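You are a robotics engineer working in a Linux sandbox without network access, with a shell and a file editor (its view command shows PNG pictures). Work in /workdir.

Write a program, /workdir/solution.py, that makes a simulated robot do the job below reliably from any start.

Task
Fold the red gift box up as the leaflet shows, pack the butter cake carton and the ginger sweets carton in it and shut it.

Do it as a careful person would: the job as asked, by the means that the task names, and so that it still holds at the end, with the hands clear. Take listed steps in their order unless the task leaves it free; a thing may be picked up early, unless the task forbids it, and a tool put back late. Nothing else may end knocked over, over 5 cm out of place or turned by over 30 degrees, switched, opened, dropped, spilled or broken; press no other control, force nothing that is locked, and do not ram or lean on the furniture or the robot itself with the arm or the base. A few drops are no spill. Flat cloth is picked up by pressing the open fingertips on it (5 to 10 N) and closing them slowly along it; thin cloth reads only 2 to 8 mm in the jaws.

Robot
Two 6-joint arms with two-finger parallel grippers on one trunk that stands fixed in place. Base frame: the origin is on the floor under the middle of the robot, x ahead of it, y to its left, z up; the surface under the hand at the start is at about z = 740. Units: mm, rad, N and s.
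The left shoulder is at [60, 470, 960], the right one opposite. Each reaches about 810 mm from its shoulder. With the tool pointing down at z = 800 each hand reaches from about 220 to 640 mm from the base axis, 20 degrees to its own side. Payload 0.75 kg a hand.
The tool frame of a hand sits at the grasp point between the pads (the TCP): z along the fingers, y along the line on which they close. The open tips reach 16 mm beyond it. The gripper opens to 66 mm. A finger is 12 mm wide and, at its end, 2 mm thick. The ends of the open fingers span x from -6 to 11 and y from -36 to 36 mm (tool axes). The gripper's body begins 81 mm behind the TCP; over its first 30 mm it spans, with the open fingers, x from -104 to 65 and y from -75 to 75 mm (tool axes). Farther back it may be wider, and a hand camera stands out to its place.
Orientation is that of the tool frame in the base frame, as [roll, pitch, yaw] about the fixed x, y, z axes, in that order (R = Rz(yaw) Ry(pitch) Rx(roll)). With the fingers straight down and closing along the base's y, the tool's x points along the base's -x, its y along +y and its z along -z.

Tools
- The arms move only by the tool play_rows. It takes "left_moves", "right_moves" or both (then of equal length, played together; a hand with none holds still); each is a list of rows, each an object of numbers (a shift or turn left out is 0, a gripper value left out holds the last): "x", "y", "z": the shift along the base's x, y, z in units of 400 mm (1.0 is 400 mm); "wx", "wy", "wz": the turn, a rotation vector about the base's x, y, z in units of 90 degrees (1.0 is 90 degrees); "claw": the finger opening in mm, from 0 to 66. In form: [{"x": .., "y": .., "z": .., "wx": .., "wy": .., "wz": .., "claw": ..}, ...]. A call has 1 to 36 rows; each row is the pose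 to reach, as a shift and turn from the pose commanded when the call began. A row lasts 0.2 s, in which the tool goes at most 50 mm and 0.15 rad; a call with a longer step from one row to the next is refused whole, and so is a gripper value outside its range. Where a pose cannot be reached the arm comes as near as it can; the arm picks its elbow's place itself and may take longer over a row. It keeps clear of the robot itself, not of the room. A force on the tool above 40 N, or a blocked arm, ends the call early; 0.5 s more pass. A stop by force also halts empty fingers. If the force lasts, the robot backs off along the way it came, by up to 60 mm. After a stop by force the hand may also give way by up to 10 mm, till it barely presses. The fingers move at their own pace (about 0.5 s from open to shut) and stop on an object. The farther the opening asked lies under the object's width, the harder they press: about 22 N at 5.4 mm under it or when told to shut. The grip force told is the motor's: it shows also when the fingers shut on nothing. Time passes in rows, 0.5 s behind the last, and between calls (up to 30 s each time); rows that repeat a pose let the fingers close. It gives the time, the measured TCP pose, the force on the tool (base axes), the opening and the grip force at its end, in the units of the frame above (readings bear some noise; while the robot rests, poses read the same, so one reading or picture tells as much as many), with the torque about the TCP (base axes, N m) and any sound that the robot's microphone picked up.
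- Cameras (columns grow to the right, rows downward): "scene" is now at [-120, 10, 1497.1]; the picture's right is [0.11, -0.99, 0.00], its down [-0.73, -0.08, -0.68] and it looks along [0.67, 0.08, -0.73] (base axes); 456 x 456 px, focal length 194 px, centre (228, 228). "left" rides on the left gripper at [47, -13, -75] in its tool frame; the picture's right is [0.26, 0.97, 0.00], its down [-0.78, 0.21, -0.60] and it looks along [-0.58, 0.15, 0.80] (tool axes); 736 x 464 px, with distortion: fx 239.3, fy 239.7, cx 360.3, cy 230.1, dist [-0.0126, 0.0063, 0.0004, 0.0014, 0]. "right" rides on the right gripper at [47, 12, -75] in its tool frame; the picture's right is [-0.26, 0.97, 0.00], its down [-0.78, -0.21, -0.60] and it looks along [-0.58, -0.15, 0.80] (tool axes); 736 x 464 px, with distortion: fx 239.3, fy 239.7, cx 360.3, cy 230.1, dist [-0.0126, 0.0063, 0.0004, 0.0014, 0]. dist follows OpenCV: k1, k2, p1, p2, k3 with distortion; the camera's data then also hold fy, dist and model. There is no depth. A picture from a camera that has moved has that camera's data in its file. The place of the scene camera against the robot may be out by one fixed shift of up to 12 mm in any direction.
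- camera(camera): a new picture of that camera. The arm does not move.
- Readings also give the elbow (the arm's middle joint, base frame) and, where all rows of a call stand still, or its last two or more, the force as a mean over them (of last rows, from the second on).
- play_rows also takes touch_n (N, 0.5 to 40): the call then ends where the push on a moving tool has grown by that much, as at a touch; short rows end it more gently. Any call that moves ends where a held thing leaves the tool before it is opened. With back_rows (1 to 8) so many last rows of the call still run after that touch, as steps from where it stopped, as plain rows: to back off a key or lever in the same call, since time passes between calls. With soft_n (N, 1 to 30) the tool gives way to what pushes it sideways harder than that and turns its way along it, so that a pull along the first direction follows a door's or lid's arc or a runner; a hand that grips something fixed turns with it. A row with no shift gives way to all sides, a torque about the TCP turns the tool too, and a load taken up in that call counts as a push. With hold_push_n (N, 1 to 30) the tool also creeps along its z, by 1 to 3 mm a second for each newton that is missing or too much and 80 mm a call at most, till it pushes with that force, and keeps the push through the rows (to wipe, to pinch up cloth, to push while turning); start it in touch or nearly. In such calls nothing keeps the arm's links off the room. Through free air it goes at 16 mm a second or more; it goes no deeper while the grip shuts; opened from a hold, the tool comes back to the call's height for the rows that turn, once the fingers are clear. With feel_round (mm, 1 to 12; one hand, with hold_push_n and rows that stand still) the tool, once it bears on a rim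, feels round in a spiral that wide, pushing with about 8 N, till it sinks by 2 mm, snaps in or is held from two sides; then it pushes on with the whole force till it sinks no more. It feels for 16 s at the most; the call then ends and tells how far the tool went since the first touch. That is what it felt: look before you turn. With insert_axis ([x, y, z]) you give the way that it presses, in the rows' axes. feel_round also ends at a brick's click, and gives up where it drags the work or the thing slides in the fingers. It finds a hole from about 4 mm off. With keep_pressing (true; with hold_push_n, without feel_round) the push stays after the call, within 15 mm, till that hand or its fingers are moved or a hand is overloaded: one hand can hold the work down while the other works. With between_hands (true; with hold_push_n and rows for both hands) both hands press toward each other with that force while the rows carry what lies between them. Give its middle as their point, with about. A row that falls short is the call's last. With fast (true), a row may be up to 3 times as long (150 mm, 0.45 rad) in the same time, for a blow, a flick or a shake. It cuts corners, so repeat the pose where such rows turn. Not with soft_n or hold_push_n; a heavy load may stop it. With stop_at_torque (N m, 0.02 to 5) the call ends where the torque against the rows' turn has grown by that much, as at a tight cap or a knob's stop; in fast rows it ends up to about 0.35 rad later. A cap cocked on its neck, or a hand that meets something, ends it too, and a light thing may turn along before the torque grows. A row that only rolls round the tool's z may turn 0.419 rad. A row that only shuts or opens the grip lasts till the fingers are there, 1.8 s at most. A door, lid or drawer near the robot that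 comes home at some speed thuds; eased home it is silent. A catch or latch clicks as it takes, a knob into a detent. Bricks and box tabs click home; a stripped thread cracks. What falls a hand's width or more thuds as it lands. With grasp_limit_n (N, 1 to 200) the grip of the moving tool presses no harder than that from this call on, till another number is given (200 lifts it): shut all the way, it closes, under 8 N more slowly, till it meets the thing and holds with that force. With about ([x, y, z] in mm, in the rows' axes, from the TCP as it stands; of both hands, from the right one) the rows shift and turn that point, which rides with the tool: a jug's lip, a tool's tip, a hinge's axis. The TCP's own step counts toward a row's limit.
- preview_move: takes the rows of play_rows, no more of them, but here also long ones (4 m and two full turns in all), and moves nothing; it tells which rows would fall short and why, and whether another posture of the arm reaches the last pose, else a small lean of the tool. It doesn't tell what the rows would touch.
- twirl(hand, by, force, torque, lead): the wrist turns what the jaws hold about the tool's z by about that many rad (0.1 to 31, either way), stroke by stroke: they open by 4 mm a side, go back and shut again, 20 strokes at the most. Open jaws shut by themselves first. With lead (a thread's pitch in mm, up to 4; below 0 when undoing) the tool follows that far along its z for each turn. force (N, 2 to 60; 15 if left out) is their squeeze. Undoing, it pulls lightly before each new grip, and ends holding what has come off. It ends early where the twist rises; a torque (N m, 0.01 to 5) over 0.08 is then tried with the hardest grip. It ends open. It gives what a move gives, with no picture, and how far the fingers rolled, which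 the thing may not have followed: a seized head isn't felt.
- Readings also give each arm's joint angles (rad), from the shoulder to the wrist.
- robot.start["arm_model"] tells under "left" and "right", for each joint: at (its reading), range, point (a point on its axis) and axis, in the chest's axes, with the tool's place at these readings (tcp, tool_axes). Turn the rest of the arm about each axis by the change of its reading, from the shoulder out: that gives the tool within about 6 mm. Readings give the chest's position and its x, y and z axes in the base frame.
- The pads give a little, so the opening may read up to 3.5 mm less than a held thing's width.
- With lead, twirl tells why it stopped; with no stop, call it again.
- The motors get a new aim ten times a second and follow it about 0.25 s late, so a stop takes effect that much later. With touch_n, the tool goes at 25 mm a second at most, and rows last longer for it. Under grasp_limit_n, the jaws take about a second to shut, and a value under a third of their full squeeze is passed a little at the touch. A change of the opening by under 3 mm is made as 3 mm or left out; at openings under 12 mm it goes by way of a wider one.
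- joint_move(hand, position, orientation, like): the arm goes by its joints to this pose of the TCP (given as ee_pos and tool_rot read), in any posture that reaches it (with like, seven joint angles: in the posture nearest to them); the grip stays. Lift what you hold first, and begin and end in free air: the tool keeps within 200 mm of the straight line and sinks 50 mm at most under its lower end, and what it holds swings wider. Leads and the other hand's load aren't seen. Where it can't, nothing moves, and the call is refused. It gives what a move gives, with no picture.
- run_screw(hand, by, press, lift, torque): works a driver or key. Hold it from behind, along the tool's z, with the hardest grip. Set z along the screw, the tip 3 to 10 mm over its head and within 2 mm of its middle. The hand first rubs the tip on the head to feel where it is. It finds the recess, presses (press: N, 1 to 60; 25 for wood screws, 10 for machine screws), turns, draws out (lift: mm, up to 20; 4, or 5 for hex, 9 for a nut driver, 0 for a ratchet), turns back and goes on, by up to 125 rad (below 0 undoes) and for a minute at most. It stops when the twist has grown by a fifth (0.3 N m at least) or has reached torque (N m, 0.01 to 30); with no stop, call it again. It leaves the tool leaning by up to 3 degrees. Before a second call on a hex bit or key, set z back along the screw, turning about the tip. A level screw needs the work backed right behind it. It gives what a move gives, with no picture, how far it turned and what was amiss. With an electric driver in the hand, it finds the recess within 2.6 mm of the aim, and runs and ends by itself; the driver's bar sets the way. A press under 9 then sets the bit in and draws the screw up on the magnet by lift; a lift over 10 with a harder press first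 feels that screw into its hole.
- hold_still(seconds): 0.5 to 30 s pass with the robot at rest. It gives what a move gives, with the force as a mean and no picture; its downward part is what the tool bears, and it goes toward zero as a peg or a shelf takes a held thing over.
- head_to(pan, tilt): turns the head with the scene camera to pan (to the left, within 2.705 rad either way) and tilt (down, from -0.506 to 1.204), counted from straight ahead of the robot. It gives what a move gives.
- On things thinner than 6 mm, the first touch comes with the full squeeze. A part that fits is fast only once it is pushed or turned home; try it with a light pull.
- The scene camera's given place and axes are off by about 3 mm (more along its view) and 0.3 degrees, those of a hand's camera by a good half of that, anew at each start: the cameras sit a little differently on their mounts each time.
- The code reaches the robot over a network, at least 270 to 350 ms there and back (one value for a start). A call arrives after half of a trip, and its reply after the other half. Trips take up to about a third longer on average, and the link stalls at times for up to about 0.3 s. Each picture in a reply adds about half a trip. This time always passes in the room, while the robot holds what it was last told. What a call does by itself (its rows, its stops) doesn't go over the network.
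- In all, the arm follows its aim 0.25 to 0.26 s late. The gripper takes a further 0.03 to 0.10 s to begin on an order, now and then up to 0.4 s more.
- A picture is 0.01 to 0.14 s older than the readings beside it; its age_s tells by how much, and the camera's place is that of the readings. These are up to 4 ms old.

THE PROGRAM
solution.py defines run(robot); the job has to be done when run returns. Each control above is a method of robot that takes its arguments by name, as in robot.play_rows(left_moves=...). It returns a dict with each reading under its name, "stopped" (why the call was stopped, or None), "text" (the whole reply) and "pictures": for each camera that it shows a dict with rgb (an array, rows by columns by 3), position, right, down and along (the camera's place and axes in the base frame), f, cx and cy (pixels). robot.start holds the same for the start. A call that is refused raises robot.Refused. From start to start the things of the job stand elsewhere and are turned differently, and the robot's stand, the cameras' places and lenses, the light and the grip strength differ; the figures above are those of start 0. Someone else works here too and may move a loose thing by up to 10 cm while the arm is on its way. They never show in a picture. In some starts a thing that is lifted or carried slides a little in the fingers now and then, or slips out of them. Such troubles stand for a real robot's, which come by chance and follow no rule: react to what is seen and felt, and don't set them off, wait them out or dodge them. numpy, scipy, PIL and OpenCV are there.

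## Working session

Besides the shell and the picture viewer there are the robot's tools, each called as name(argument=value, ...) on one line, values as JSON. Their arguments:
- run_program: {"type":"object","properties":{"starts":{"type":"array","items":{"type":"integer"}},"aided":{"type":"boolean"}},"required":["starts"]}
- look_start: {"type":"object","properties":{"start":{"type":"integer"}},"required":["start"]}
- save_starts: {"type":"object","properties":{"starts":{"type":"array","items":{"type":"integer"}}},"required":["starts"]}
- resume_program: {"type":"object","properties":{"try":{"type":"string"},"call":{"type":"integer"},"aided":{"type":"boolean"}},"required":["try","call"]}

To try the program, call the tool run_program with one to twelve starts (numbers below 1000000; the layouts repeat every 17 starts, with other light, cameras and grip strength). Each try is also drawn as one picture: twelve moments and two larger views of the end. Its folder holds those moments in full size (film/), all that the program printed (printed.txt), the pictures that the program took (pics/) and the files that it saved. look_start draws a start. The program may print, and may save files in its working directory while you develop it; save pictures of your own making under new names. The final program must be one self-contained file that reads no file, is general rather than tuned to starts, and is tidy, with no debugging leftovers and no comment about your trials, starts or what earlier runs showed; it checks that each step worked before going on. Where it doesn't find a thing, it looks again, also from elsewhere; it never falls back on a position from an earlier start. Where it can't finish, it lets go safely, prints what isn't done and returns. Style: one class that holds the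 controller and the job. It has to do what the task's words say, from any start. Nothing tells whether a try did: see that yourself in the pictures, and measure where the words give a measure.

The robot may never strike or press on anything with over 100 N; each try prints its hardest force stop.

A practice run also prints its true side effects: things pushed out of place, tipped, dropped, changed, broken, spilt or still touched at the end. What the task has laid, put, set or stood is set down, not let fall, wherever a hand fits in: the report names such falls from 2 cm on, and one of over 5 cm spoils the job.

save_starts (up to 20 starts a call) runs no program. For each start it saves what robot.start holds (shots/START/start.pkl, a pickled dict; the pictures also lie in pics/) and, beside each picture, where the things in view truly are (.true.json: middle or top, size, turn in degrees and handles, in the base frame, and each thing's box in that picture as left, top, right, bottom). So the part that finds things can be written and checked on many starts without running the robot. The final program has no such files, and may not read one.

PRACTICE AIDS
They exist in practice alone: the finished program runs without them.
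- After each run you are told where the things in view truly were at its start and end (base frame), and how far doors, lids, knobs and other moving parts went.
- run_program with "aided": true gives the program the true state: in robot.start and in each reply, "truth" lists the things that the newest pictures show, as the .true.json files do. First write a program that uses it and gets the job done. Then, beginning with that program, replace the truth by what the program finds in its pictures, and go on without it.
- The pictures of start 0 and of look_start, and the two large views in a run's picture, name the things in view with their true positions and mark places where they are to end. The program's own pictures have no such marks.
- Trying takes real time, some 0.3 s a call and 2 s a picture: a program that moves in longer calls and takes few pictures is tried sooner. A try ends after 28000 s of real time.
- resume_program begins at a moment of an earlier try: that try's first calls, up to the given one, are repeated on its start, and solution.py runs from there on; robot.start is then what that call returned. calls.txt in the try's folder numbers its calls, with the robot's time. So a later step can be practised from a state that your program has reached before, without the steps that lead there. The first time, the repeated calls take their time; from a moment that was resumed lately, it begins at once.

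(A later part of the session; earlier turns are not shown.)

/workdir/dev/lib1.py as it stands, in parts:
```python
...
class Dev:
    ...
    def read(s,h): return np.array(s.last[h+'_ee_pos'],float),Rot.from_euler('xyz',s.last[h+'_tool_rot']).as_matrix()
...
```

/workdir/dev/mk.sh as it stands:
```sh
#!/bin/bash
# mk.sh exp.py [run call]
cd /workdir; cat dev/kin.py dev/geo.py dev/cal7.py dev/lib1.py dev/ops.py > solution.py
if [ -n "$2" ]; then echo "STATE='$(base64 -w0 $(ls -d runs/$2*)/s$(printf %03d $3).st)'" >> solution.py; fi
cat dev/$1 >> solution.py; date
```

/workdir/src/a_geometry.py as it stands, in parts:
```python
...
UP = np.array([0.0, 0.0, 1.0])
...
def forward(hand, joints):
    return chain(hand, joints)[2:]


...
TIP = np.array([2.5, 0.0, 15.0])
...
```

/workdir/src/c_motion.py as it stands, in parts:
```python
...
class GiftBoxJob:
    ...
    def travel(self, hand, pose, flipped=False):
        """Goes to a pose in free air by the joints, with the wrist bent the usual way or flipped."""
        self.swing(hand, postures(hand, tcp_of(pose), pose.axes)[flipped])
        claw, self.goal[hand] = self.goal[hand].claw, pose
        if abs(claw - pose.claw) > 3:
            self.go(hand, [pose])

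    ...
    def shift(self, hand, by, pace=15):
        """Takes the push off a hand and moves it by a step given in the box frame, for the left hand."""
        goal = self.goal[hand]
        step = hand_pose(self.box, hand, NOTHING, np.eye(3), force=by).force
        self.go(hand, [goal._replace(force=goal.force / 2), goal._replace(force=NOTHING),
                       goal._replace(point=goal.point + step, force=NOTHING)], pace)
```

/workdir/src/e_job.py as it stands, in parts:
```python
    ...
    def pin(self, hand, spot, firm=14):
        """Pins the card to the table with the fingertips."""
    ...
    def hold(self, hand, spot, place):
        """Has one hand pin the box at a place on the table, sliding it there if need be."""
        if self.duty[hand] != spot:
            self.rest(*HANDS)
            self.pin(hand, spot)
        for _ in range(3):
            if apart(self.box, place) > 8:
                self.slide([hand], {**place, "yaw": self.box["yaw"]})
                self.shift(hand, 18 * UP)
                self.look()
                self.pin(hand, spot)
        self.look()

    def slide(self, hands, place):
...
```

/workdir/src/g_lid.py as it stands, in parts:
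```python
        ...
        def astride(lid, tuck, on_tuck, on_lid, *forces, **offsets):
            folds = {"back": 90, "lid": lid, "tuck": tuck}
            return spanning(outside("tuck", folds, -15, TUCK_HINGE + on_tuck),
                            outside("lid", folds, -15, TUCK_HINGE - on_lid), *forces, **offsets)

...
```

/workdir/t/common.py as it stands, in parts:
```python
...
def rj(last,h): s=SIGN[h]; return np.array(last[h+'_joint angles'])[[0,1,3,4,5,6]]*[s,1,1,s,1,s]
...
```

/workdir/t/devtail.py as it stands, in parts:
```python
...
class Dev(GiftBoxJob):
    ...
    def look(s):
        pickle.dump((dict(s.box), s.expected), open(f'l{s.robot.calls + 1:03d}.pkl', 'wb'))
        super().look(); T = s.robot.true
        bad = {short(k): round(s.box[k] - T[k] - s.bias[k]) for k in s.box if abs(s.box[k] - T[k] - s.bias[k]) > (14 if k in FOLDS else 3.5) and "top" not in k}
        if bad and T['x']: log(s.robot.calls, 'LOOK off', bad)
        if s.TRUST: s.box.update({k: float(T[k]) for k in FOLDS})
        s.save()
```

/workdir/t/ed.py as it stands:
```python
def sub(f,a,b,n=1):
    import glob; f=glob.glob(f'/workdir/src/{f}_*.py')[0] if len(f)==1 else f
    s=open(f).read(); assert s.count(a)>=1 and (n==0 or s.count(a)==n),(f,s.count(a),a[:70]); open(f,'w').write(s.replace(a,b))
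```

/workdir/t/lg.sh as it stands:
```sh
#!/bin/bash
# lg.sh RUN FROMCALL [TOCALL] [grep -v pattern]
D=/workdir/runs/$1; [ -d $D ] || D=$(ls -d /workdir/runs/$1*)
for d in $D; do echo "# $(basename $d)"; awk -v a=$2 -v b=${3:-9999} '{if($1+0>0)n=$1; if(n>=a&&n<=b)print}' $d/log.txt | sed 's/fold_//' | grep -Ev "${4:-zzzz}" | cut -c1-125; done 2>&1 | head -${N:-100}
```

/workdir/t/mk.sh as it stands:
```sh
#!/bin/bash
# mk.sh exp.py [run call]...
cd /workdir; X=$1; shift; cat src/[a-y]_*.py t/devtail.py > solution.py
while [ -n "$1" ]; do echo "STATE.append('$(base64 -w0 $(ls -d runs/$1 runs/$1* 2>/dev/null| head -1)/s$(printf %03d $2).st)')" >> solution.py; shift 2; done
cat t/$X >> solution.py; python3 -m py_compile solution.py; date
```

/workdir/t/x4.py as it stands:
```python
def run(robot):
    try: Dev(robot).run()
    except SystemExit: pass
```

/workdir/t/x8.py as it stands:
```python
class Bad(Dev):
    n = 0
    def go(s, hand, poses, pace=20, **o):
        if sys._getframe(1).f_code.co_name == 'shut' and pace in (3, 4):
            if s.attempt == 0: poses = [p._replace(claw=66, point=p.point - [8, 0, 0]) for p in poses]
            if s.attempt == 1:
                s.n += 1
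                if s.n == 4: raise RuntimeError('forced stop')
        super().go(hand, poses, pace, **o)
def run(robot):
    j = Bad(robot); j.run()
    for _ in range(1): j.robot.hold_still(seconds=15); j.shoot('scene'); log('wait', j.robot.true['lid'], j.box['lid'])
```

resume_program(try="079_start204", call=513, aided=true)

```text
start 204: the program ran to its end; ended at 1228 s after 119 calls; force stops 0; side effects: none; picture: runs/081_start204/film.png
truly, at the start (base frame, mm): red gift box middle [357.0, -31.0, 741.0], turned -112.0 degrees; butter cake carton middle [430.0, 350.0, 750.0], turned -140.0 degrees; red gift box inside top [361.0, -33.0, 743.0], turned -112.0 degrees; ginger sweets carton middle [431.0, -326.0, 749.0], turned 28.0 degrees; red gift box left inner wall middle [428.0, 149.0, 741.0], turned to 0.0 degrees (shut 90.0, open 0.0); red gift box left wall top middle [416.0, 118.0, 741.0], turned to 0.0 degrees (shut 90.0, open 0.0); red gift box left outer wall middle [403.0, 85.0, 741.0], turned to -0.0 degrees (shut 90.0, open 0.0); red gift box left front ear middle [319.0, 108.0, 741.0], turned to -0.0 degrees (shut 90.0, open 0.0); red gift box left back ear middle [480.0, 44.0, 741.0], turned to 0.0 degrees (shut 90.0, open 0.0); red gift box right back ear middle [395.0, -170.0, 741.0], turned to 0.0 degrees (shut 90.0, open 0.0); red gift box right lid wing middle [481.0, -193.0, 741.0], turned to 0.0 degrees (shut 90.0, open 0.0); red gift box right wall top middle [298.0, -180.0, 741.0], turned to 0.0 degrees (shut 90.0, open 0.0); red gift box right outer wall middle [311.0, -147.0, 741.0], turned to -0.0 degrees (shut 90.0, open 0.0); red gift box right inner wall middle [285.0, -212.0, 741.0], turned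 to 0.0 degrees (shut 90.0, open 0.0); red gift box front wall middle [275.0, 1.0, 741.0], turned to 0.0 degrees (shut 90.0, open 0.0); red gift box back wall middle [439.0, -64.0, 741.0], turned to -0.0 degrees (shut 90.0, open 0.0)
truly, at the end (base frame, mm): red gift box left wall top middle [386.0, 102.0, 804.0], turned to 93.5 degrees (shut 90.0, open 0.0); red gift box left outer wall middle [386.0, 105.0, 773.0], turned to 89.6 degrees (shut 90.0, open 0.0); red gift box left inner wall middle [385.0, 98.0, 773.0], turned to 85.8 degrees (shut 90.0, open 0.0); red gift box left lid wing middle [385.0, 93.0, 779.0], turned to 92.1 degrees (shut 90.0, open 0.0); red gift box right wall top middle [352.0, -75.0, 804.0], turned to 93.0 degrees (shut 90.0, open 0.0); red gift box right outer wall middle [352.0, -79.0, 773.0], turned to 89.6 degrees (shut 90.0, open 0.0); red gift box right inner wall middle [353.0, -72.0, 773.0], turned to 86.4 degrees (shut 90.0, open 0.0); red gift box right lid wing middle [355.0, -67.0, 779.0], turned to 91.1 degrees (shut 90.0, open 0.0); red gift box lid middle [370.0, 13.0, 802.0], turned to 91.5 degrees (shut 90.0, open 0.0); green toddler t-shirt middle [400.0, 569.0, 762.0], its own corners (two of the hem, then the upper outer ends) [[445.0, 514.0, 756.0], [414.0, 516.0, 741.0], [428.0, 573.0, 741.0], [296.0, 516.0, 741.0]], the middle of its top edge [384.0, 604.0, 744.0], 23% lying open; red gift box front wall middle [313.0, 24.0, 773.0], turned to 89.5 degrees (shut 90.0, open 0.0); red gift box tuck flap middle [316.0, 23.0, 772.0], turned to 88.1 degrees (shut 90.0, open 0.0); red gift box back wall middle [424.0, 3.0, 773.0], turned to 90.9 degrees (shut 90.0, open 0.0)
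truly, parts that move: red gift box left inner wall turns from 90 (shut) to 0 (open) degrees: 0 at the start, 0 to 85.8 on the way, 85.8 at the end; red gift box left wall top turns from 90 (shut) to 0 (open) degrees: 0 at the start, 0 to 93.6 on the way, 93.5 at the end; red gift box left outer wall turns from 90 (shut) to 0 (open) degrees: -0 at the start, -0 to 89.6 on the way, 89.6 at the end; red gift box left front ear turns from 90 (shut) to 0 (open) degrees: -0 at the start, -0 to 89.5 on the way, 89.5 at the end; red gift box left back ear turns from 90 (shut) to 0 (open) degrees: 0 at the start, 0 to 0 on the way, 0 at the end; red gift box right back ear turns from 90 (shut) to 0 (open) degrees: 0 at the start, 0 to 0 on the way, 0 at the end; red gift box right lid wing turns from 90 (shut) to 0 (open) degrees: 0 at the start, 0 to 99.3 on the way, 91.1 at the end; red gift box right wall top turns from 90 (shut) to 0 (open) degrees: 0 at the start, 0 to 94.1 on the way, 93 at the end
Could not shut the lid: the lid is not down
Could not shut the lid: forced stop
The box is folded, packed and shut.
```

```bash
cd /workdir; t/lg.sh 081 0
```

```text
# 081_start204
526 shut L -15,58,189 e0,-2,-4 F-7,-9,2 c30 | 
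527 shut L -16,20,168 e-1,1,-5 F7,9,-3 c30 | L=20 T=62
528 shut L -16,4,159 e-1,1,-3 F5,8,-2 c30 | L=28 T=66
529 shut R -79,-39,82 e0,-4,-3 F3,8,-9 c30 | 
530 shut R -5,66,52 e0,-4,-3 F-10,-16,6 c0 | 
531 shut R -6,58,44 e-1,-3,-11 F9,19,-10 c0 | 
532 shut L -16,-24,134 e-1,-1,-3 F6,7,-5 c36 | L=46 T=72
533 shut L -16,-27,130 e-1,1,0 F6,7,-4 c63 | L=43
534 shut L -18,-22,123 e-2,6,4 F3,-1,4 c66 | T=98
535 shut L -20,-34,93 e-4,7,0 F2,2,8 c66 | L=57 y=2 yaw=-88
536 shut L -18,-41,83 e-3,4,-4 F-8,-7,7 c66 | L=70 T=80
537 shut L -15,-51,81 e0,3,1 F-4,-2,11 c66 | L=86 T=50 x=372
538 shut L -13,-51,78 e3,3,4 F-8,-3,21 c65 | F=91 T=42
539 shut R -150,59,115 e0,-1,-5 F5,14,-6 c0 | 
540 shut L -15,-57,132 e1,-3,-2 F6,6,-8 c66 | L=54 T=47
549 == FAIL RuntimeError('the lid is not down') @close_lid/require shut the lid 1058 L=53 T=47 lt=94 li=86 rt=93 ri=86 x=372 
559 press_ridge R -79,-35,86 e-1,0,1 F-5,-7,6 c30 | L=51 rw=97 y=5
560 press_ridge R -78,-37,71 e0,-2,1 F-8,-10,23 c30 | 
568 shut L -16,-38,149 e-1,2,1 F-7,-5,3 c33 | 
569 shut L -16,21,167 e-1,-1,-9 F-5,-8,3 c33 | L=54 T=50
570 shut L -16,2,155 e-1,-3,-10 F5,10,-6 c33 | 
571 shut R -82,-38,84 e0,-3,-1 F4,7,-10 c30 | L=51
572 shut R -7,67,54 e-2,-3,-1 F-9,-14,6 c0 | rw=91
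573 shut R -8,60,47 e-3,-1,-8 F9,17,-9 c0 | 
574 shut L -16,-23,134 e-1,-1,-6 F6,9,-6 c37 | 
575 shut L -16,-28,134 e-1,0,-2 F7,8,-7 c66 | 
576 shut L -16,-19,122 e-1,1,3 F1,-3,4 c45 | L=56 T=99 x=376 yaw=-90
577 shut L -18,-33,90 e-3,1,-4 F1,-3,6 c40 | L=71 T=92 x=378 yaw=-92
578 shut L -16,-37,82 e-1,0,-5 F-6,-8,8 c38 | L=78 T=81
578 == FAIL RuntimeError('forced stop') @close_lid/fold/shut/go shut the lid 1113 L=78 T=81 lt=94 li=86 rt=93 ri=86 x=378 y=5
579 let_go L -90,-47,126 e0,-1,0 F6,5,-7 c54 | L=53 T=60 x=375 y=10 yaw=-95
585 let_go R -77,90,90 e-1,-3,-9 F6,11,-8 c16 | x=367 yaw=-97
597 press_ridge R -80,-36,85 e-2,-1,0 F-6,-4,5 c30 | L=51 rw=98
598 press_ridge R -78,-36,71 e0,-1,1 F-8,-5,22 c30 | 
606 shut L -17,-42,147 e-2,0,-1 F-5,-6,3 c30 | 
607 shut L -16,19,166 e-1,-2,-8 F-4,-10,2 c30 | L=55 rw=99
608 shut L -18,1,153 e-3,-3,-10 F4,11,-7 c30 | 
609 shut R -82,-37,85 e-1,-2,0 F6,6,-10 c30 | L=51 y=12
610 shut R -6,70,52 e-1,0,-3 F-8,-9,5 c0 | rw=91
611 shut R -8,59,46 e-3,-2,-9 F10,11,-9 c0 | 
612 shut L -16,-25,131 e-1,-2,-6 F4,11,-7 c36 | 
613 shut L -16,-30,128 e-1,-2,-2 F4,10,-6 c64 | 
614 shut L -17,-18,121 e-2,2,2 F1,1,-1 c46 | L=54 T=103 x=371 yaw=-99
615 shut L -19,-31,91 e-4,3,-3 F0,1,4 c40 | L=68 T=104 yaw=-101
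616 shut L -19,-35,84 e-4,2,-2 F-5,-7,7 c37 | L=75 T=101
617 shut L -17,-45,75 e-2,1,-5 F1,1,5 c49 | L=91 T=89 x=369
618 shut L -15,-46,72 e0,0,-2 F-1,0,15 c46 | 
619 shut R -149,59,119 e1,-1,-1 F7,9,-7 c0 | 
620 shut L -15,-48,131 e0,-1,-3 F5,8,-7 c46 | 
630 == shut the lid 1209 lt=94 li=86 rt=93 ri=86 x=369 y=13 yaw=-101
wait 91.5 88.96458073835964
```

```bash
cd /workdir; cat > /tmp/e.py <<'E'
import sys; sys.path.insert(0,'/workdir/t')
from ed import sub
sub('g','''        lid, tuck = self.box["lid"], self.box["tuck"]
''','''        start, tuck = self.box["lid"], self.box["tuck"]
        bend = 106 if start < 30 else 120  # a lid that has been down before gives way to the squeeze
''')
sub('g','''            folds = {"back": 90, "lid": lid, "tuck": tuck}
            return spanning''','''            folds = {"back": 90, "lid": max(lid, start), "tuck": tuck}
            return spanning''')
sub('g','''        self.travel(hand, astride(lid, tuck, 24, 8, gap=18, aside=190), flipped=True)
        self.go(hand, [astride(lid, tuck, 24, 8, gap=18)])
        self.go(hand, [astride(angle, tuck, 24, 8, 3) for angle in np.linspace(lid, 15, 4)], 7)
''','''        self.travel(hand, astride(start, tuck, 24, 8, gap=18, aside=190), flipped=True)
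        self.go(hand, [astride(start, tuck, 24, 8, gap=18)])
        self.go(hand, [astride(angle, tuck, 24, 8, 3) for angle in np.linspace(start, 15, 4)], 7)
''')
sub('g','''[astride(45, 106, 38, 32, 0, 4)], 4)
        self.go(hand, [astride(52, 107, 36, 32, 2, 3), astride(60, 106, 32, 32, 2, 3), astride(66, 104, 28, 32, 2, 3)], 4)
        self.go(hand, [astride(73, 98, 20, 32, 3, 1)], 4)
''','''[astride(45, bend, 38, 32, 0, 4)], 4)
        self.go(hand, [astride(52, bend, 36, 32, 2, 3), astride(60, bend, 32, 32, 2, 3), astride(66, bend - 2, 28, 32, 2, 3)], 4)
        self.go(hand, [astride(73, bend - 8, 20, 32, 3, 1)], 4)
''')
E
python3 /tmp/e.py; t/mk.sh x8.py 079_start204 513
```

```text
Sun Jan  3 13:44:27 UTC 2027
```

resume_program(try="079_start204", call=513, aided=true)

```text
start 204: the program ran to its end; ended at 1170 s after 92 calls; force stops 0; side effects: none; picture: runs/082_start204/film.png
truly, at the start (base frame, mm): red gift box middle [357.0, -31.0, 741.0], turned -112.0 degrees; butter cake carton middle [430.0, 350.0, 750.0], turned -140.0 degrees; red gift box inside top [361.0, -33.0, 743.0], turned -112.0 degrees; ginger sweets carton middle [431.0, -326.0, 749.0], turned 28.0 degrees; red gift box left inner wall middle [428.0, 149.0, 741.0], turned to 0.0 degrees (shut 90.0, open 0.0); red gift box left wall top middle [416.0, 118.0, 741.0], turned to 0.0 degrees (shut 90.0, open 0.0); red gift box left outer wall middle [403.0, 85.0, 741.0], turned to -0.0 degrees (shut 90.0, open 0.0); red gift box left front ear middle [319.0, 108.0, 741.0], turned to -0.0 degrees (shut 90.0, open 0.0); red gift box left back ear middle [480.0, 44.0, 741.0], turned to 0.0 degrees (shut 90.0, open 0.0); red gift box right back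 ear middle [395.0, -170.0, 741.0], turned to 0.0 degrees (shut 90.0, open 0.0); red gift box right lid wing middle [481.0, -193.0, 741.0], turned to 0.0 degrees (shut 90.0, open 0.0); red gift box right wall top middle [298.0, -180.0, 741.0], turned to 0.0 degrees (shut 90.0, open 0.0); red gift box right outer wall middle [311.0, -147.0, 741.0], turned to -0.0 degrees (shut 90.0, open 0.0); red gift box right inner wall middle [285.0, -212.0, 741.0], turned to 0.0 degrees (shut 90.0, open 0.0); red gift box front wall middle [275.0, 1.0, 741.0], turned to 0.0 degrees (shut 90.0, open 0.0); red gift box back wall middle [439.0, -64.0, 741.0], turned to -0.0 degrees (shut 90.0, open 0.0)
truly, at the end (base frame, mm): red gift box left wall top middle [372.0, 97.0, 804.0], turned to 93.6 degrees (shut 90.0, open 0.0); red gift box right wall top middle [360.0, -83.0, 804.0], turned to 92.9 degrees (shut 90.0, open 0.0); red gift box left outer wall middle [372.0, 100.0, 773.0], turned to 89.6 degrees (shut 90.0, open 0.0); red gift box left inner wall middle [371.0, 93.0, 773.0], turned to 85.8 degrees (shut 90.0, open 0.0); red gift box left lid wing middle [372.0, 88.0, 779.0], turned to 92.2 degrees (shut 90.0, open 0.0); red gift box right outer wall middle [359.0, -87.0, 773.0], turned to 89.6 degrees (shut 90.0, open 0.0); red gift box right inner wall middle [360.0, -79.0, 773.0], turned to 86.4 degrees (shut 90.0, open 0.0); red gift box right lid wing middle [361.0, -75.0, 779.0], turned to 91.0 degrees (shut 90.0, open 0.0); red gift box lid middle [366.0, 7.0, 802.0], turned to 91.5 degrees (shut 90.0, open 0.0); green toddler t-shirt middle [400.0, 569.0, 762.0], its own corners (two of the hem, then the upper outer ends) [[445.0, 514.0, 756.0], [414.0,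 516.0, 741.0], [428.0, 573.0, 741.0], [296.0, 516.0, 741.0]], the middle of its top edge [384.0, 604.0, 744.0], 23% lying open; red gift box back wall middle [422.0, 3.0, 773.0], turned to 90.9 degrees (shut 90.0, open 0.0); red gift box front wall middle [309.0, 11.0, 773.0], turned to 89.5 degrees (shut 90.0, open 0.0)
truly, parts that move: red gift box left inner wall turns from 90 (shut) to 0 (open) degrees: 0 at the start, 0 to 85.8 on the way, 85.8 at the end; red gift box left wall top turns from 90 (shut) to 0 (open) degrees: 0 at the start, 0 to 93.6 on the way, 93.6 at the end; red gift box left outer wall turns from 90 (shut) to 0 (open) degrees: -0 at the start, -0 to 89.6 on the way, 89.6 at the end; red gift box left front ear turns from 90 (shut) to 0 (open) degrees: -0 at the start, -0 to 89.5 on the way, 89.5 at the end; red gift box left back ear turns from 90 (shut) to 0 (open) degrees: 0 at the start, 0 to 0 on the way, 0 at the end; red gift box right back ear turns from 90 (shut) to 0 (open) degrees: 0 at the start, 0 to 0 on the way, 0 at the end; red gift box right lid wing turns from 90 (shut) to 0 (open) degrees: 0 at the start, 0 to 98.4 on the way, 91 at the end; red gift box right wall top turns from 90 (shut) to 0 (open) degrees: 0 at the start, 0 to 94.1 on the way, 92.9 at the end
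Could not shut the lid: the lid is not down
Could not shut the lid: forced stop
The box is folded, packed and shut.
```

```bash
cd /workdir; t/lg.sh 082 549; N=70 t/lg.sh 079_start214 125 215 "travel|TRAVEL"
```

```text
# 082_start204
549 == FAIL RuntimeError('the lid is not down') @close_lid/require shut the lid 1058 L=53 T=47 lt=94 li=86 rt=93 ri=86 x=372 
559 press_ridge R -79,-35,86 e-1,0,1 F-5,-7,5 c30 | rw=94 y=7
560 press_ridge R -77,-37,71 e1,-2,1 F-9,-11,25 c30 | L=51
568 shut L -16,-39,149 e-1,1,0 F-6,-5,3 c33 | 
569 shut L -15,-40,126 e0,1,-4 F0,1,5 c33 | L=55 T=54 rw=96
570 shut L -16,-35,123 e-1,1,-6 F-5,-6,5 c33 | L=57
571 shut R -83,-37,84 e0,-2,-1 F5,7,-8 c30 | rw=98
572 shut R -7,67,53 e-2,-3,-2 F-11,-14,5 c0 | rw=91
573 shut R -8,59,46 e-3,-2,-9 F10,18,-9 c0 | 
574 shut L -16,-32,123 e-1,1,-4 F-5,-6,4 c39 | 
575 shut L -16,-39,118 e-1,-1,-4 F1,3,2 c66 | 
576 shut L -19,-21,105 e-4,3,0 F0,-2,4 c39 | L=58 T=122 x=376 yaw=-92
577 shut L -19,-27,91 e-4,4,-2 F2,1,6 c35 | L=67 T=119
578 shut L -18,-31,83 e-3,3,-4 F-8,-7,6 c34 | L=76 T=114
578 == FAIL RuntimeError('forced stop') @close_lid/fold/shut/go shut the lid 1111 L=76 T=114 lt=94 li=86 rt=93 ri=86 x=376 y=
579 let_go L -92,-44,126 e0,-1,-1 F6,5,-7 c50 | L=74 T=102 x=374
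585 let_go R -76,88,90 e-1,-3,-9 F4,6,-7 c16 | x=366 yaw=-94
595 press_lid L -15,-30,103 e0,-3,-3 F1,2,3 c0 | 
596 press_lid L -16,-33,67 e-1,-1,0 F-6,0,17 c1 | L=92 T=88
597 press_lid L -14,-32,126 e1,-1,-1 F0,0,-6 c0 | 
603 == shut the lid 1151 lt=94 li=86 rt=93 ri=86 x=366 y=7 yaw=-94
wait 91.5 87.03409828374724
# 079_start214
130 flick L -150,79,11 e1,-3,-1 F2,2,5 c66 | 
131 flick L -141,81,1 e0,-1,1 F-12,-7,6 c66 | 
132 flick L -117,81,46 e1,-1,1 F-11,-5,5 c66 | lbe=59
133 flick L -144,82,69 e-2,0,-2 F9,9,-6 c66 | lbe=28
134 flick L -144,83,109 e-2,1,-2 F0,1,-6 c66 | 
145 wall L -157,97,25 e1,-1,0 F-5,-9,5 c40 | 
146 wall L -104,97,15 e0,-1,-2 F-6,-10,4 c16 | lbe=37
147 wall L -102,98,16 e1,0,-1 F-8,-9,7 c2 | lbe=48
151 wall L -110,63,44 e0,1,1 F4,3,6 c2 | B=77 lbe=6
152 slide L -109,68,43 e0,-2,0 F1,-12,6 c2 | x=341 yaw=-111
153 wall L -109,27,35 e-1,2,4 F-1,10,-3 c2 | F=2 B=142 lbe=-23 rbe=-8 x=336 y=-3 tilt=2
154 wall L -111,65,39 e-2,0,-3 F-2,-11,5 c30 | B=70 lbe=4 rbe=-1 tilt=0
155 wall L -179,49,108 e1,0,-5 F-1,12,-7 c30 | y=-1
164 == fold the back wall up 307 B=70 lbe=4 x=336 yaw=-111
170 !! play_rows ["right hand out of reach, approached as far as the arm can: row 5 (row 5: the arm would meet the robot's bo
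171 slide R -55,-36,4 e2,-10,1 F-12,-8,14 c0 | B=65 x=385
172 hold R -48,-24,30 e9,1,9 F-2,0,-6 c0 | x=388 y=-3
179 flick L -151,-84,11 e0,-2,-1 F1,2,4 c66 | 
180 flick L -142,-82,1 e0,0,1 F-12,-11,9 c66 | 
181 flick L -111,-89,38 e7,-7,-7 F-1,-1,-7 c66 | lfe=3 x=385 y=-10 yaw=-108
182 flick L -142,-84,68 e0,-2,-2 F5,11,-5 c66 | 
183 flick L -142,-83,108 e1,-1,-2 F0,-1,-8 c66 | 
188 flick L -150,-85,11 e1,-3,-2 F0,-1,4 c66 | 
189 flick L -140,-84,1 e2,-2,0 F-9,-7,4 c66 | y=-12
190 flick L -110,-88,39 e5,-6,-7 F-1,-1,-7 c66 | lfe=5 y=-17 yaw=-106
191 flick L -142,-82,70 e-2,0,-1 F5,9,-5 c66 | 
192 flick L -142,-81,110 e-2,1,-1 F0,0,-6 c66 | 
197 flick L -150,-85,14 e1,-3,1 F2,1,3 c66 | 
198 flick L -135,-83,2 e6,-1,1 F-7,-8,4 c66 | y=-21
199 flick L -118,-86,38 e-4,-4,-7 F-12,-6,-6 c65 | y=-24 yaw=-104
200 flick L -141,-82,68 e-2,0,-2 F7,9,-5 c66 | 
201 flick L -140,-80,109 e-1,2,-1 F0,-1,-7 c66 | 
204 == FAIL RuntimeError('the left front ear panel lies flat') @stand_wall/lift_edge/require fold the front wall up 384 B=63 
```

```bash
cd /workdir; cat t/rd.py | cut -c1-220; grep -h "out of reach" runs/079_start214/log.txt | cut -c1-200; grep -c "out of reach" runs/079_*/log.txt; cat > /tmp/q.py <<'E'
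import sys,glob,pickle,zlib
sys.path.insert(0,'t')
from common import *
for d in sorted(glob.glob('runs/079_*')):
    out=[]
    for f in sorted(glob.glob(d+'/s[0-9]*.st')):
        a,b=pickle.loads(zlib.decompress(open(f,'rb').read()))
        if a['finished']==5 and a['duty']['right'] and a['expected'].get('left front ear')==25 and np.linalg.norm(a['goal']['left'][4] if a['goal']['left'] else 0)>0:
            r=a['reading']; p,R=forward('right',rj(r,'right')+np.radians(a['offsets']['right'][:6])); t=p+R@TIP
            out.append(f"{b['calls']} R e{np.round(t-a['goal']['right'][0])} F{np.round(r['right_contact_force'])} LF{np.round(r['left_contact_force'])} y{b['true']['y']:.0f} yaw{b['true']['yaw']:.0f} e{b['true']['left front ear']:.0f}")
    print(d[9:]); print('\n'.join(out))
E
python3 /tmp/q.py
```

```text
import sys,glob,pickle,zlib
sys.path.insert(0,'/workdir/t')
from common import *
def states(run):
    d=sorted(glob.glob(f'/workdir/runs/{run}*'))[0]
    for f in sorted(glob.glob(d+'/s*.st'),key=lambda f:int(f.split('/')[-1][1:-3])):
        yield int(f.split('/')[-1][1:-3]),pickle.loads(zlib.decompress(open(f,'rb').read()))
if __name__=='__main__':
  run=sys.argv[1]; a,b=int(sys.argv[2]),int(sys.argv[3])
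  for n,(s,t) in states(run):
    if a<=n<=b:
        out=[]
        for h in HANDS:
            r=s['reading']; sg=SIGN[h]
            q=np.array(r[h+'_joint angles'])[[0,1,3,4,5,6]]*[sg,1,1,sg,1,sg]+np.radians(s['offsets'][h][:6]); p,R=forward(h,q)
            g=s['goal'][h]
            if g is None: out.append(h[0]+' rest'); continue
            g=Pose(*g); i=lambda v:','.join(f'{x:.0f}' for x in v)
            out.append(f"{h[0]} at {i(p+R@g.pivot)} e {i(p+R@g.pivot-g.point)} want {i(g.force)} F {i(r[h+'_contact_force'])} |{np.linalg.norm(r[h+'_contact_force']):.0f}|")
        print(n,' ; '.join(out))
170 !! play_rows ["right hand out of reach, approached as far as the arm can: row 5 (row 5: the arm would meet the robot's body; short by 5.0 mm and "]
runs/079_start204/log.txt:1
runs/079_start206/log.txt:2
runs/079_start207/log.txt:1
runs/079_start208/log.txt:0
runs/079_start214/log.txt:1
runs/079_start216/log.txt:0
runs/079_start218/log.txt:1
runs/079_start220/log.txt:2
runs/079_start345/log.txt:1
runs/079_start348/log.txt:1
runs/079_start351/log.txt:1
runs/079_start353/log.txt:2
start204
169 R e[2. 6. 1.] F[-1. -4. 10.] LF[-5. 12. 10.] y1 yaw-109 e1
170 R e[ 0. 10.  2.] F[-1. -4.  5.] LF[ 1.  1. -8.] y-6 yaw-107 e49
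start206
183 R e[2. 6. 1.] F[ 3.  3. 15.] LF[-6. 17. 10.] y3 yaw-111 e1
184 R e[1. 9. 1.] F[-3. -9.  6.] LF[-2.  3. -7.] y-5 yaw-107 e48
start207
188 R e[1. 3. 1.] F[ 1. -2. 23.] LF[-6. 13.  6.] y6 yaw-110 e1
189 R e[2. 5. 1.] F[-1. -5. 16.] LF[ 0.  1. -8.] y7 yaw-110 e65
start208
188 R e[1. 2. 2.] F[ -4. -10.  21.] LF[-4. 14. 13.] y1 yaw-111 e1
189 R e[0. 4. 1.] F[ -5. -12.  21.] LF[-0.  2. -7.] y3 yaw-110 e65
start214
180 R e[1. 6. 1.] F[ -4. -11.  12.] LF[-6. 15.  9.] y-3 yaw-111 e1
181 R e[-1. 10.  1.] F[-5. -8.  3.] LF[-1.  1. -7.] y-10 yaw-108 e3
189 R e[-1.  9.  1.] F[-1. -2.  6.] LF[-4. 11.  4.] y-12 yaw-107 e3
190 R e[-1. 11.  1.] F[-3. -5. -0.] LF[-0.  1. -7.] y-17 yaw-106 e5
198 R e[1. 8. 1.] F[-2. -6.  3.] LF[-6.  9.  4.] y-21 yaw-105 e6
199 R e[ 3. 11.  2.] F[3. 0. 2.] LF[-3. 13. -6.] y-24 yaw-104 e5
228 R e[-0. -3.  2.] F[ -3. -10.  25.] LF[-8. 14.  5.] y-1 yaw-104 e5
229 R e[-0.  0.  2.] F[ 3. -0. 24.] LF[ 0.  2. -7.] y1 yaw-104 e67
start216
163 R e[-1.  1.  1.] F[-10. -20.  23.] LF[-6. 16. 11.] y1 yaw-111 e1
164 R e[-0.  4.  1.] F[-0. -3. 21.] LF[-2.  3. -7.] y4 yaw-110 e65
start218
169 R e[1. 4. 1.] F[-1. -5. 12.] LF[-6. 13.  7.] y3 yaw-111 e1
170 R e[ 0. 10.  1.] F[1. 2. 5.] LF[-0.  3. -6.] y-5 yaw-108 e47
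start220
181 R e[-0.  2.  0.] F[ 3.  1. 17.] LF[-6. 14. 10.] y-6 yaw-106 e1
182 R e[-1.  4.  0.] F[-1. -6. 12.] LF[ 0.  2. -8.] y-5 yaw-106 e62
start345
169 R e[-0.  3.  1.] F[ -6. -10.  19.] LF[-7. 14. 10.] y3 yaw-111 e1
170 R e[0. 5. 1.] F[-3. -6. 16.] LF[-2.  4. -7.] y4 yaw-110 e65
start348
179 R e[2. 5. 1.] F[ -6. -12.  13.] LF[-6. 13.  6.] y3 yaw-111 e1
180 R e[1. 8. 0.] F[-2. -8.  6.] LF[-1.  2. -6.] y1 yaw-109 e58
start351
188 R e[1. 4. 1.] F[ -7. -11.  18.] LF[-5. 14.  7.] y4 yaw-112 e1
189 R e[1. 6. 1.] F[ 0. -3. 11.] LF[ 1.  0. -7.] y6 yaw-111 e65
start353
168 R e[0. 3. 0.] F[-4. -8. 19.] LF[-5. 20. 14.] y7 yaw-111 e1
169 R e[0. 5. 0.] F[-2. -4. 11.] LF[-1.  3. -6.] y8 yaw-111 e62
```

```bash
cd /workdir; for d in runs/076_* runs/079_*; do grep -A2 "out of reach" $d/log.txt | sed 's/hand out of reach, approached as far as the arm can//; s/play_rows//' | grep -v '^--' | cut -c1-110 | sed "s/^/${d:14} /"; done | head -90; grep -rh "out of reach" runs/0[0-4]*/printed.txt | cut -c1-400 | head -3
```

```text
103 174 !!  ["right : row 5 (row 5: the arm would meet the robot's body; short by 4.0 mm and "]
103 175 slide R -54,-39,4 e3,-13,1 F-11,-8,13 c0 | B=64 x=383
103 176 hold R -48,-26,30 e9,0,9 F0,0,-6 c0 | x=388
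107 156 !!  ["right : row 7 (row 7: the arm would meet the robot's body; short by 7.0 mm and "]
107 157 slide R -55,-41,4 e1,-15,1 F-15,-10,18 c0 | B=65 x=386 y=4
107 158 hold R -54,-24,24 e2,2,3 F2,0,-7 c0 | x=389
108 175 !!  ["right : row 7 (row 7: the arm would meet the robot's body; short by 7.0 mm and "]
108 176 slide R -54,-43,4 e3,-17,1 F-14,-11,22 c0 | B=64 x=384
108 177 hold R -54,-25,23 e3,1,2 F5,0,-5 c0 | x=390
110 163 !!  ["right : row 6 (row 6: the arm would meet the robot's body; short by 7.0 mm and "]
110 164 slide R -54,-39,4 e3,-13,1 F-10,-8,16 c0 | B=64 x=387
110 165 hold R -50,-25,26 e7,1,5 F0,0,-6 c0 | x=390
111 157 !!  ["right : row 5 (row 5: the arm would meet the robot's body; short by 7.0 mm and "]
111 158 slide R -54,-35,3 e2,-9,0 F-14,-7,13 c0 | B=64 x=386 yaw=-110
111 166 flick L -149,-85,11 e2,-3,-1 F2,2,3 c66 | 
113 180 !!  ["right : row 7 (row 7: the arm would meet the robot's body; short by 7.0 mm and "]
113 181 slide R -54,-41,4 e3,-15,1 F-13,-10,20 c0 | B=64 x=380 y=5
113 182 hold R -54,-24,23 e3,2,2 F2,-1,-6 c0 | x=385
115 179 !!  ["right : row 6 (row 6: the arm would meet the robot's body; short by 4.0 mm and "]
115 180 slide R -55,-41,4 e2,-15,1 F-14,-10,18 c0 | B=63 x=381
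115 181 hold R -54,-28,22 e3,-2,1 F-2,-1,-6 c0 | x=385
115 233 !!  ["left : row 16 (row 16: the arm would meet the robot's body; short by 10.0 mm an"]
115 233 fold_ear L -113,-105,13 e1,7,4 F4,4,2 c0 | F=59 lfe=90
115 234 fold_ear L -77,-82,39 e2,7,6 F2,2,4 c0 | F=75
117 179 !!  ["right : row 6 (row 6: the arm would meet the robot's body; short by 5.0 mm and "]
117 180 slide R -51,-41,3 e3,-14,0 F-16,-11,20 c0 | B=64 x=391 y=5
117 181 hold R -50,-27,24 e4,1,3 F-2,-1,-6 c0 | x=394
204 159 !!  ["right : row 6 (row 6: the arm would meet the robot's body; short by 10.0 mm and"]
204 160 slide R -54,-38,4 e3,-13,1 F-13,-8,14 c0 | B=65 x=386 yaw=-110
204 161 hold R -47,-27,31 e10,-1,10 F0,0,-6 c0 | x=390 y=1
206 173 !!  ["right : row 6 (row 6: the arm would meet the robot's body; short by 9.0 mm and "]
206 174 slide R -54,-38,3 e3,-12,0 F-12,-8,14 c0 | B=64 x=385
206 175 hold R -47,-24,28 e9,2,7 F0,-1,-6 c0 | x=389
206 196 !!  ["left : row 9 (row 9: the arm would meet the robot's body; short by 7.0 mm and 0"]
206 196 fold_wall L -116,-99,23 e-12,-1,6 F-4,-6,6 c28 | lfe=27
206 197 fold_wall L -113,-98,24 e-10,0,8 F-5,-7,11 c2 | lfe=43
207 178 !!  ["right : row 7 (row 7: the arm would meet the robot's body; short by 5.0 mm and "]
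207 179 slide R -55,-43,4 e2,-17,1 F-10,-10,23 c0 | B=65 x=384 y=7
207 180 hold R -54,-26,20 e3,0,-1 F0,-1,-6 c0 | x=389
214 170 !!  ["right : row 5 (row 5: the arm would meet the robot's body; short by 5.0 mm and "]
214 171 slide R -55,-36,4 e2,-10,1 F-12,-8,14 c0 | B=65 x=385
214 172 hold R -48,-24,30 e9,1,9 F-2,0,-6 c0 | x=388 y=-3
218 159 !!  ["right : row 5 (row 5: the arm would meet the robot's body; short by 4.0 mm and "]
218 160 slide R -55,-38,4 e2,-12,1 F-13,-7,13 c0 | B=64 x=382 yaw=-111
218 161 hold R -48,-26,30 e8,0,9 F-1,0,-6 c0 | x=386 y=3
220 166 !!  ["right : row 6 (row 6: the arm would meet the robot's body; short by 8.0 mm and "]
220 167 slide R -50,-39,4 e3,-12,1 F-13,-9,18 c0 | B=64 x=391 y=6
220 168 hold R -44,-26,29 e8,1,8 F3,1,-5 c0 | x=395
220 225 !!  ["left : row 16 (row 16: the arm would meet the robot's body; short by 5.0 mm and"]
220 225 fold_ear L -116,-110,10 e-1,3,1 F3,2,4 c0 | lfe=90
220 226 fold_ear L -79,-87,35 e0,3,2 F2,2,4 c0 | F=75
345 159 !!  ["right : row 7 (row 7: the arm would meet the robot's body; short by 7.0 mm and "]
345 160 slide R -54,-41,4 e3,-15,1 F-15,-10,20 c0 | B=64 x=386 y=5
345 161 hold R -54,-27,21 e3,-1,0 F-2,0,-6 c0 | x=392 y=3
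348 169 !!  ["right : row 6 (row 6: the arm would meet the robot's body; short by 6.0 mm and "]
348 170 slide R -53,-39,4 e2,-13,1 F-12,-9,17 c0 | B=64 x=387 y=4
348 171 hold R -49,-25,27 e7,1,6 F0,1,-6 c0 | x=392
351 178 !!  ["right : row 7 (row 7: the arm would meet the robot's body; short by 9.0 mm and "]
351 179 slide R -55,-40,4 e2,-14,1 F-11,-9,19 c0 | B=63 x=382 y=5 yaw=-112
351 180 hold R -53,-26,25 e4,0,4 F0,-1,-6 c0 | x=386
353 158 !!  ["right : row 7 (row 7: the arm would meet the robot's body; short by 7.0 mm and "]
353 159 slide R -55,-41,3 e2,-15,0 F-15,-11,20 c0 | B=64 x=381
353 160 hold R -52,-25,24 e5,1,3 F9,2,-7 c0 | x=387
353 212 !!  ["left : row 16 (row 16: the arm would meet the robot's body; short by 4.0 mm and"]
353 212 fold_ear L -114,-106,12 e1,7,3 F4,3,2 c0 | F=60 lfe=91
353 213 fold_ear L -79,-86,35 e0,4,2 F2,2,5 c0 | F=76
```

```bash
cd /workdir; cat > /tmp/e.py <<'E'
import sys; sys.path.insert(0,'/workdir/t')
from ed import sub
sub('e','''                self.shift(hand, 18 * UP)
                self.look()
                self.pin(hand, spot)
''','''                self.shift(hand, 18 * UP)
                self.travel(hand, self.goal[hand])  # makes up for rows that fell short next to the robot's body
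                self.look()
                self.pin(hand, spot)
''')
E
python3 /tmp/e.py; grep -n "FAIL\|stopped.*force" runs/079_start216/log.txt | cut -c1-260; cat t/fm.py | cut -c1-200; python3 t/fm.py 079 33 | cut -c1-200 | head -40
```

```text
94:313 !! play_rows ['stopped in row 3 (right hand): the force on the tool passed its limit at 40 N (the readings are from after the stop); the commande']
96:314 == FAIL RuntimeError('stopped in row 3 (right hand): the force on the tool passed its limit at 40 N (the readings are from after the stop); the commanded pose @stand_side/lift_edge/fold/flick fold the left outer wall up 595 F=75 B=65 lfe=87 rfe=84 rbe=8
from common import *
import collections
D=collections.defaultdict(list)
for d in sorted(glob.glob(f'/workdir/runs/{sys.argv[1]}*')):
    name={}
    for l in open(d+'/log.txt'):
        w=l.split()
        if w[0].isdigit() and len(w)>2 and w[2] in 'LR': name[int(w[0])]=w[1]+w[2]
    for n,w in name.items():
        try: a,b=st(os.path.basename(d),n)
        except FileNotFoundError: continue
        for h in HANDS:
            f=np.linalg.norm(a['reading'][h+'_contact_force'])
            if f>float(sys.argv[2]): D[w,h].append((round(f),d.split('start')[1],n,np.round(a['reading'][h+'_contact_force']).astype(int).tolist()))
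for k,v in D.items(): print(k,len(v),sorted(v)[::-1][:3])
('slideL', 'left') 4 [(37, '216', 78, [-7, 21, 29]), (33, '218', 261, [-18, 11, 26]), (33, '214', 78, [-4, 19, 27])]
('flickL', 'right') 4 [(35, '216', 312, [-10, -22, 25]), (35, '207', 342, [-10, -22, 26]), (34, '353', 119, [-11, -20, 25])]
('slideR', 'right') 4 [(37, '345', 78, [-8, -21, 29]), (37, '218', 78, [-12, -20, 28]), (35, '214', 219, [-15, -15, 28])]
('flickR', 'left') 4 [(34, '353', 290, [-11, 22, 23]), (34, '348', 300, [-11, 22, 23]), (33, '216', 284, [-10, 22, 23])]
```

```bash
cd /workdir; python3 t/rd.py 079_start216 305 314 | cut -c1-200; python3 t/rd.py 079_start207 338 344 | cut -c1-200;  python3 t/rd.py 079_start353 286 292 | cut -c1-200; python3 t/rd.py 079_start216 74 79 | cut -c1-200
```

```text
305 l rest ; r at 369,-50,856 e -0,1,-2 want 0,0,0 F -7,-9,-0 |12|
306 l rest ; r at 367,-53,755 e -2,-3,-2 want 0,0,0 F 3,4,3 |6|
307 l rest ; r at 367,-54,744 e -2,-3,1 want 0,0,-14 F -2,-3,28 |28|
309 l rest ; r at 367,-54,744 e -2,-3,1 want 0,0,-14 F -2,-3,28 |28|
310 l at 361,236,855 e 1,-0,0 want 0,0,0 F -8,7,1 |11| ; r at 367,-54,744 e -2,-3,1 want 0,0,-14 F -3,-2,28 |29|
311 l at 359,235,751 e -1,-2,-1 want 0,0,0 F 2,-3,4 |5| ; r at 367,-54,744 e -2,-3,1 want -0,-0,-14 F -2,-4,29 |29|
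312 l at 360,228,742 e -0,0,2 want 0,-5,0 F -12,18,11 |25| ; r at 367,-54,744 e -3,-3,1 want -0,5,-12 F -10,-22,25 |35|
314 l at 361,227,745 e 0,-0,5 want 0,-5,0 F -2,1,4 |4| ; r at 367,-53,745 e -2,-3,2 want -0,5,-12 F -2,-3,1 |3|
339 l rest ; r at 368,-56,744 e 1,-0,1 want 0,0,-14 F -10,-14,25 |30|
340 l at 361,231,856 e 1,-0,1 want 0,0,0 F -6,6,2 |9| ; r at 368,-56,744 e 1,-0,1 want 0,0,-14 F -11,-12,25 |30|
341 l at 358,230,751 e -2,-2,-1 want 0,0,0 F 2,-1,4 |4| ; r at 368,-56,744 e 1,-0,1 want -0,-0,-14 F -9,-13,24 |29|
342 l at 359,222,741 e -1,-0,1 want 0,-5,0 F -8,15,7 |18| ; r at 368,-56,743 e 1,-0,0 want -0,5,-12 F -10,-22,26 |35|
343 l at 357,187,787 e -4,-6,-6 want 0,-6,-7 F -6,11,3 |13| ; r at 368,-56,743 e 1,0,0 want -0,6,-9 F -4,-15,21 |26|
344 l at 360,220,815 e -1,2,-3 want 0,0,0 F 8,-9,-5 |13| ; r at 368,-56,743 e 1,-0,0 want -0,-0,-9 F -4,-5,22 |23|
286 l at 364,63,744 e 0,2,1 want 0,0,-14 F -6,6,27 |28| ; r rest
287 l at 364,63,744 e 0,2,1 want 0,0,-14 F -5,4,28 |28| ; r at 368,-227,855 e 0,0,0 want 0,0,0 F -9,-7,1 |12|
288 l at 364,63,744 e 0,2,1 want -0,-0,-14 F -6,5,28 |29| ; r at 365,-226,752 e -2,1,0 want 0,0,0 F 3,2,5 |6|
289 l at 365,63,744 e 1,2,1 want 0,-5,-12 F -7,18,25 |31| ; r at 366,-217,741 e -1,1,1 want -0,5,0 F -5,-14,8 |17|
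290 l at 365,63,744 e 0,2,1 want 0,-6,-9 F -11,22,23 |34| ; r at 367,-189,792 e -1,0,-1 want -0,6,-7 F -8,-20,12 |24|
291 l at 365,63,744 e 0,2,1 want -0,-0,-9 F -8,11,25 |28| ; r at 367,-214,817 e -1,0,-1 want 0,0,0 F 8,10,-5 |14|
292 l at 365,63,744 e 0,2,1 want -0,-0,-9 F -7,11,24 |27| ; r at 367,-215,855 e -1,-1,-3 want 0,0,0 F -1,-1,-6 |7|
75 l at 318,167,858 e 0,0,-0 want 0,0,0 F -7,9,-2 |11| ; r rest
76 l at 317,167,758 e -1,0,1 want 0,0,0 F 3,-3,4 |5| ; r rest
77 l at 317,167,744 e -1,1,1 want 0,0,-14 F -2,4,26 |27| ; r rest
78 l at 322,128,744 e 5,8,1 want 0,0,-14 F -7,21,29 |37| ; r rest
79 l at 317,120,758 e 0,0,-3 want 0,0,0 F -1,2,-7 |8| ; r rest
```

```bash
cd /workdir; cat > /tmp/e.py <<'E'
import sys; sys.path.insert(0,'/workdir/t')
from ed import sub
sub('c','''            held = self.goal[other]
            for target in targets:
                brace = np.clip(-target[hand].force[:2], -5.5, 5.5)
                target[other] = held._replace(force=np.r_[brace, held.force[2] + 0.45 * np.linalg.norm(brace)])
''','''            for target in targets:
                target[other] = braced(self.goal[other], target[hand].force)
''')
sub('c','''def tool_pose(hand, joints, claw):
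''','''def braced(held, push):
    """A holding pose that leans against the other hand's push and bears down the less for it."""
    brace = np.clip(-push[:2], -4.5, 4.5)
    relief = 0.7 * (np.linalg.norm(brace) - np.linalg.norm(held.force[:2]))
    return held._replace(force=np.r_[brace, held.force[2] + relief])


def tool_pose(hand, joints, claw):
''')
E
python3 /tmp/e.py; t/mk.sh x4.py; cat src/f_cartons.py | cut -c1-200
```

```text
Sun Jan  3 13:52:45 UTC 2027

    # ------------------------------------------------------------ the cartons

    def over(self, hand, carton, height, claw=66, back=0):
        """The hand's pose across a carton's width, some height above the grip."""
        least = -180 - 30 * SIGN[hand]
        frame = {**carton, "yaw": (carton["yaw"] - least) % 180 + least}
        return hand_pose(frame, hand, [-back, 0, CARTONS[carton["name"]][2] - GRIP_DEPTH + height], aim(0, 0), claw)

    def overlook(self, hand):
        """Pictures of the table on one hand's side, from one place after another."""
        for point, axes in OVERLOOKS:
            self.travel(hand, hand_pose(FAR_PLACE, hand, point, axes, 66))
            yield self.snapshot(hand)

    def inspect(self, hand, guess, height):
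        """Looks down on the place where a carton is thought to be, and notes it if it is in sight."""
        self.travel(hand, self.over(hand, guess, height, back=25 - height / 4))
        carton = fit_carton(guess["name"], *self.snapshot(hand))
        if carton:
            self.cartons[guess["name"]] = carton
        return carton

    def find_carton(self, name):
        """Searches the table for a carton, first where it was seen last; gives the hand that is then above it."""
        likely = self.cartons[name]["y"] if name in self.cartons else -sum(c["y"] for c in self.cartons.values())
        hands = HANDS if likely >= 0 else HANDS[::-1]
        self.rest(hands[0])
        if name in self.cartons and self.inspect(hands[0], self.cartons[name], 130):
            return hands[0]
        for hand in hands:
            self.rest(hand)
            for picture in self.overlook(hand):
                guess = fit_carton(name, *picture, least=0.2)
                near = guess and 230 < guess["x"] < 600 and 110 < -SIGN[hand] * guess["y"] < 570
                if near and self.inspect(hand, guess, 130):
                    return hand
            self.rest(hand)
        raise RuntimeError(f"the {name} carton is not in sight")

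    def holds_carton(self, hand):
        return abs(self.opening(hand) - CARTON_WIDTH) < 5

    def pick(self, hand, name):
        """Comes down on a carton, looking at it again on the way, and lifts it in a gentle grip."""
        seen = [self.cartons[name]]
        while len(seen) < 3 or apart(*seen[-2:]) > 3:
            seen.append(self.inspect(hand, seen[-1], 40))
            require(seen[-1] and len(seen) < 8, f"the {name} carton has been moved")
        carton = seen[-1]
        self.go(hand, [self.over(hand, carton, 40), self.over(hand, carton, 22)])
        self.go(hand, [self.over(hand, carton, 0)], 4, touch_n=6)
        self.go(hand, [self.over(hand, carton, 0, 0)] * 6, grasp_limit_n=6)
        require(self.holds_carton(hand), f"the {name} carton is not in the jaws")
        self.carrying = hand, carton
        self.go(hand, [self.over(hand, carton, 18, 0)], 10)

    def put_down(self, hand, place):
        """Sets the carton in the hand down on the table."""
        self.go(hand, [self.over(hand, place, 18, 0)])
        self.go(hand, [self.over(hand, place, 0, 0)], 5)
        self.carrying, self.cartons[place["name"]] = None, place
        self.go(hand, [self.over(hand, place, 0)] * 4 + [self.over(hand, place, 60)])

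    def make_room(self, name):
        """Finds a carton and, if the blank or the hands would run into it, moves it to the nearest free place."""
        hand = self.find_carton(name)
        stages = [box_shapes({**self.box, **place}) for place in ({}, self.middle_place(), NEAR_PLACE)]
        swept = [np.vstack(pair) for before, after in zip(stages, stages[1:]) for pair in zip(before, after)]
        needed = grown(ground_mask(swept), 5) | ground_mask([HAND_ROOM])
        carton = self.cartons[name]
        covered = ground_mask(carton_shapes(carton))
        if needed[covered].any():
            bare = np.any([bare_table(*picture) for picture in self.overlook(hand)], 0) | grown(covered, 8)
            size = np.array(CARTONS[name][1::-1]) // CELL
            fits = ((cv2.blur(np.float32(bare), tuple(size + 10)) > 0.97) & (np.abs(GROUND[..., 0] - 385) < 60)
                    & (cv2.blur(np.float32(needed), tuple(size + 5)) < 0.001))
            require(fits.any(), f"there is no free place for the {name} carton")
            places = [{**carton, "x": x, "y": y, "yaw": 0} for x, y, _ in GROUND[fits]]
            self.inspect(hand, carton, 130)
            self.pick(hand, name)
            self.put_down(hand, min(places, key=partial(apart, carton)))
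            parked = self.inspect(hand, self.cartons[name], 130)
            require(parked and needed[ground_mask(carton_shapes(parked))].mean() < 0.1, f"the {name} carton is in the way")
        self.rest(hand)

    def pack(self, name):
        """Lays a carton in the middle of the box, on any that is already there, while the other hand holds the box."""
        hand = "left" if self.cartons[name]["y"] > 0 else "right"
        level = 2 * HALF_CARD + sum(CARTONS[other][2] for other in self.packed)

        def at(x, y, height, claw=0, lean=7):
            return hand_pose(self.box, hand, [x, y, height + CARTONS[name][2] - GRIP_DEPTH], rot_x(lean) @ aim(0, 0), claw)

        def look_inside():
            self.go(hand, [at(-50, -25, 95, 66)], 30)
            inside = fit_carton(name, *self.snapshot(hand), level, least=0.3)
            self.go(hand, [at(-200, -25, 120, 66)], 30)
            self.rest(hand)
            if inside and apart(inside, self.box) < 50:
                self.cartons[name] = inside
                self.packed.append(name)
            return name in self.packed

        self.rest(hand)
        self.press_ridge(OTHER[hand])
        if self.attempt:
            self.travel(hand, at(-200, -25, 120, 66))
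            if look_inside():
                return
        require(self.find_carton(name) == hand and self.duty[OTHER[hand]], f"the {name} carton has been moved")
        self.pick(hand, name)
        self.go(hand, [at(-270, -25, 20), at(-200, -15, 20)], 25)
        self.go(hand, [at(-170, -5, 84, lean=16), at(0, -5, 84, lean=16), at(0, -3, 60, lean=16)], 35)
        self.go(hand, [at(0, 0, 45, lean=15), at(0, 4, level + 15)], 10)
        self.go(hand, [at(0, 6, level + 1)], 4)
        self.carrying = None
        self.go(hand, [at(0, 6, level + 1, 54)] * 3)
        self.go(hand, [at(0, 2, level + 25, 54), at(0, -16, 56, 40), at(0, -25, 85, 40)], 12)
        require(look_inside(), f"the {name} carton is not in the box")
```

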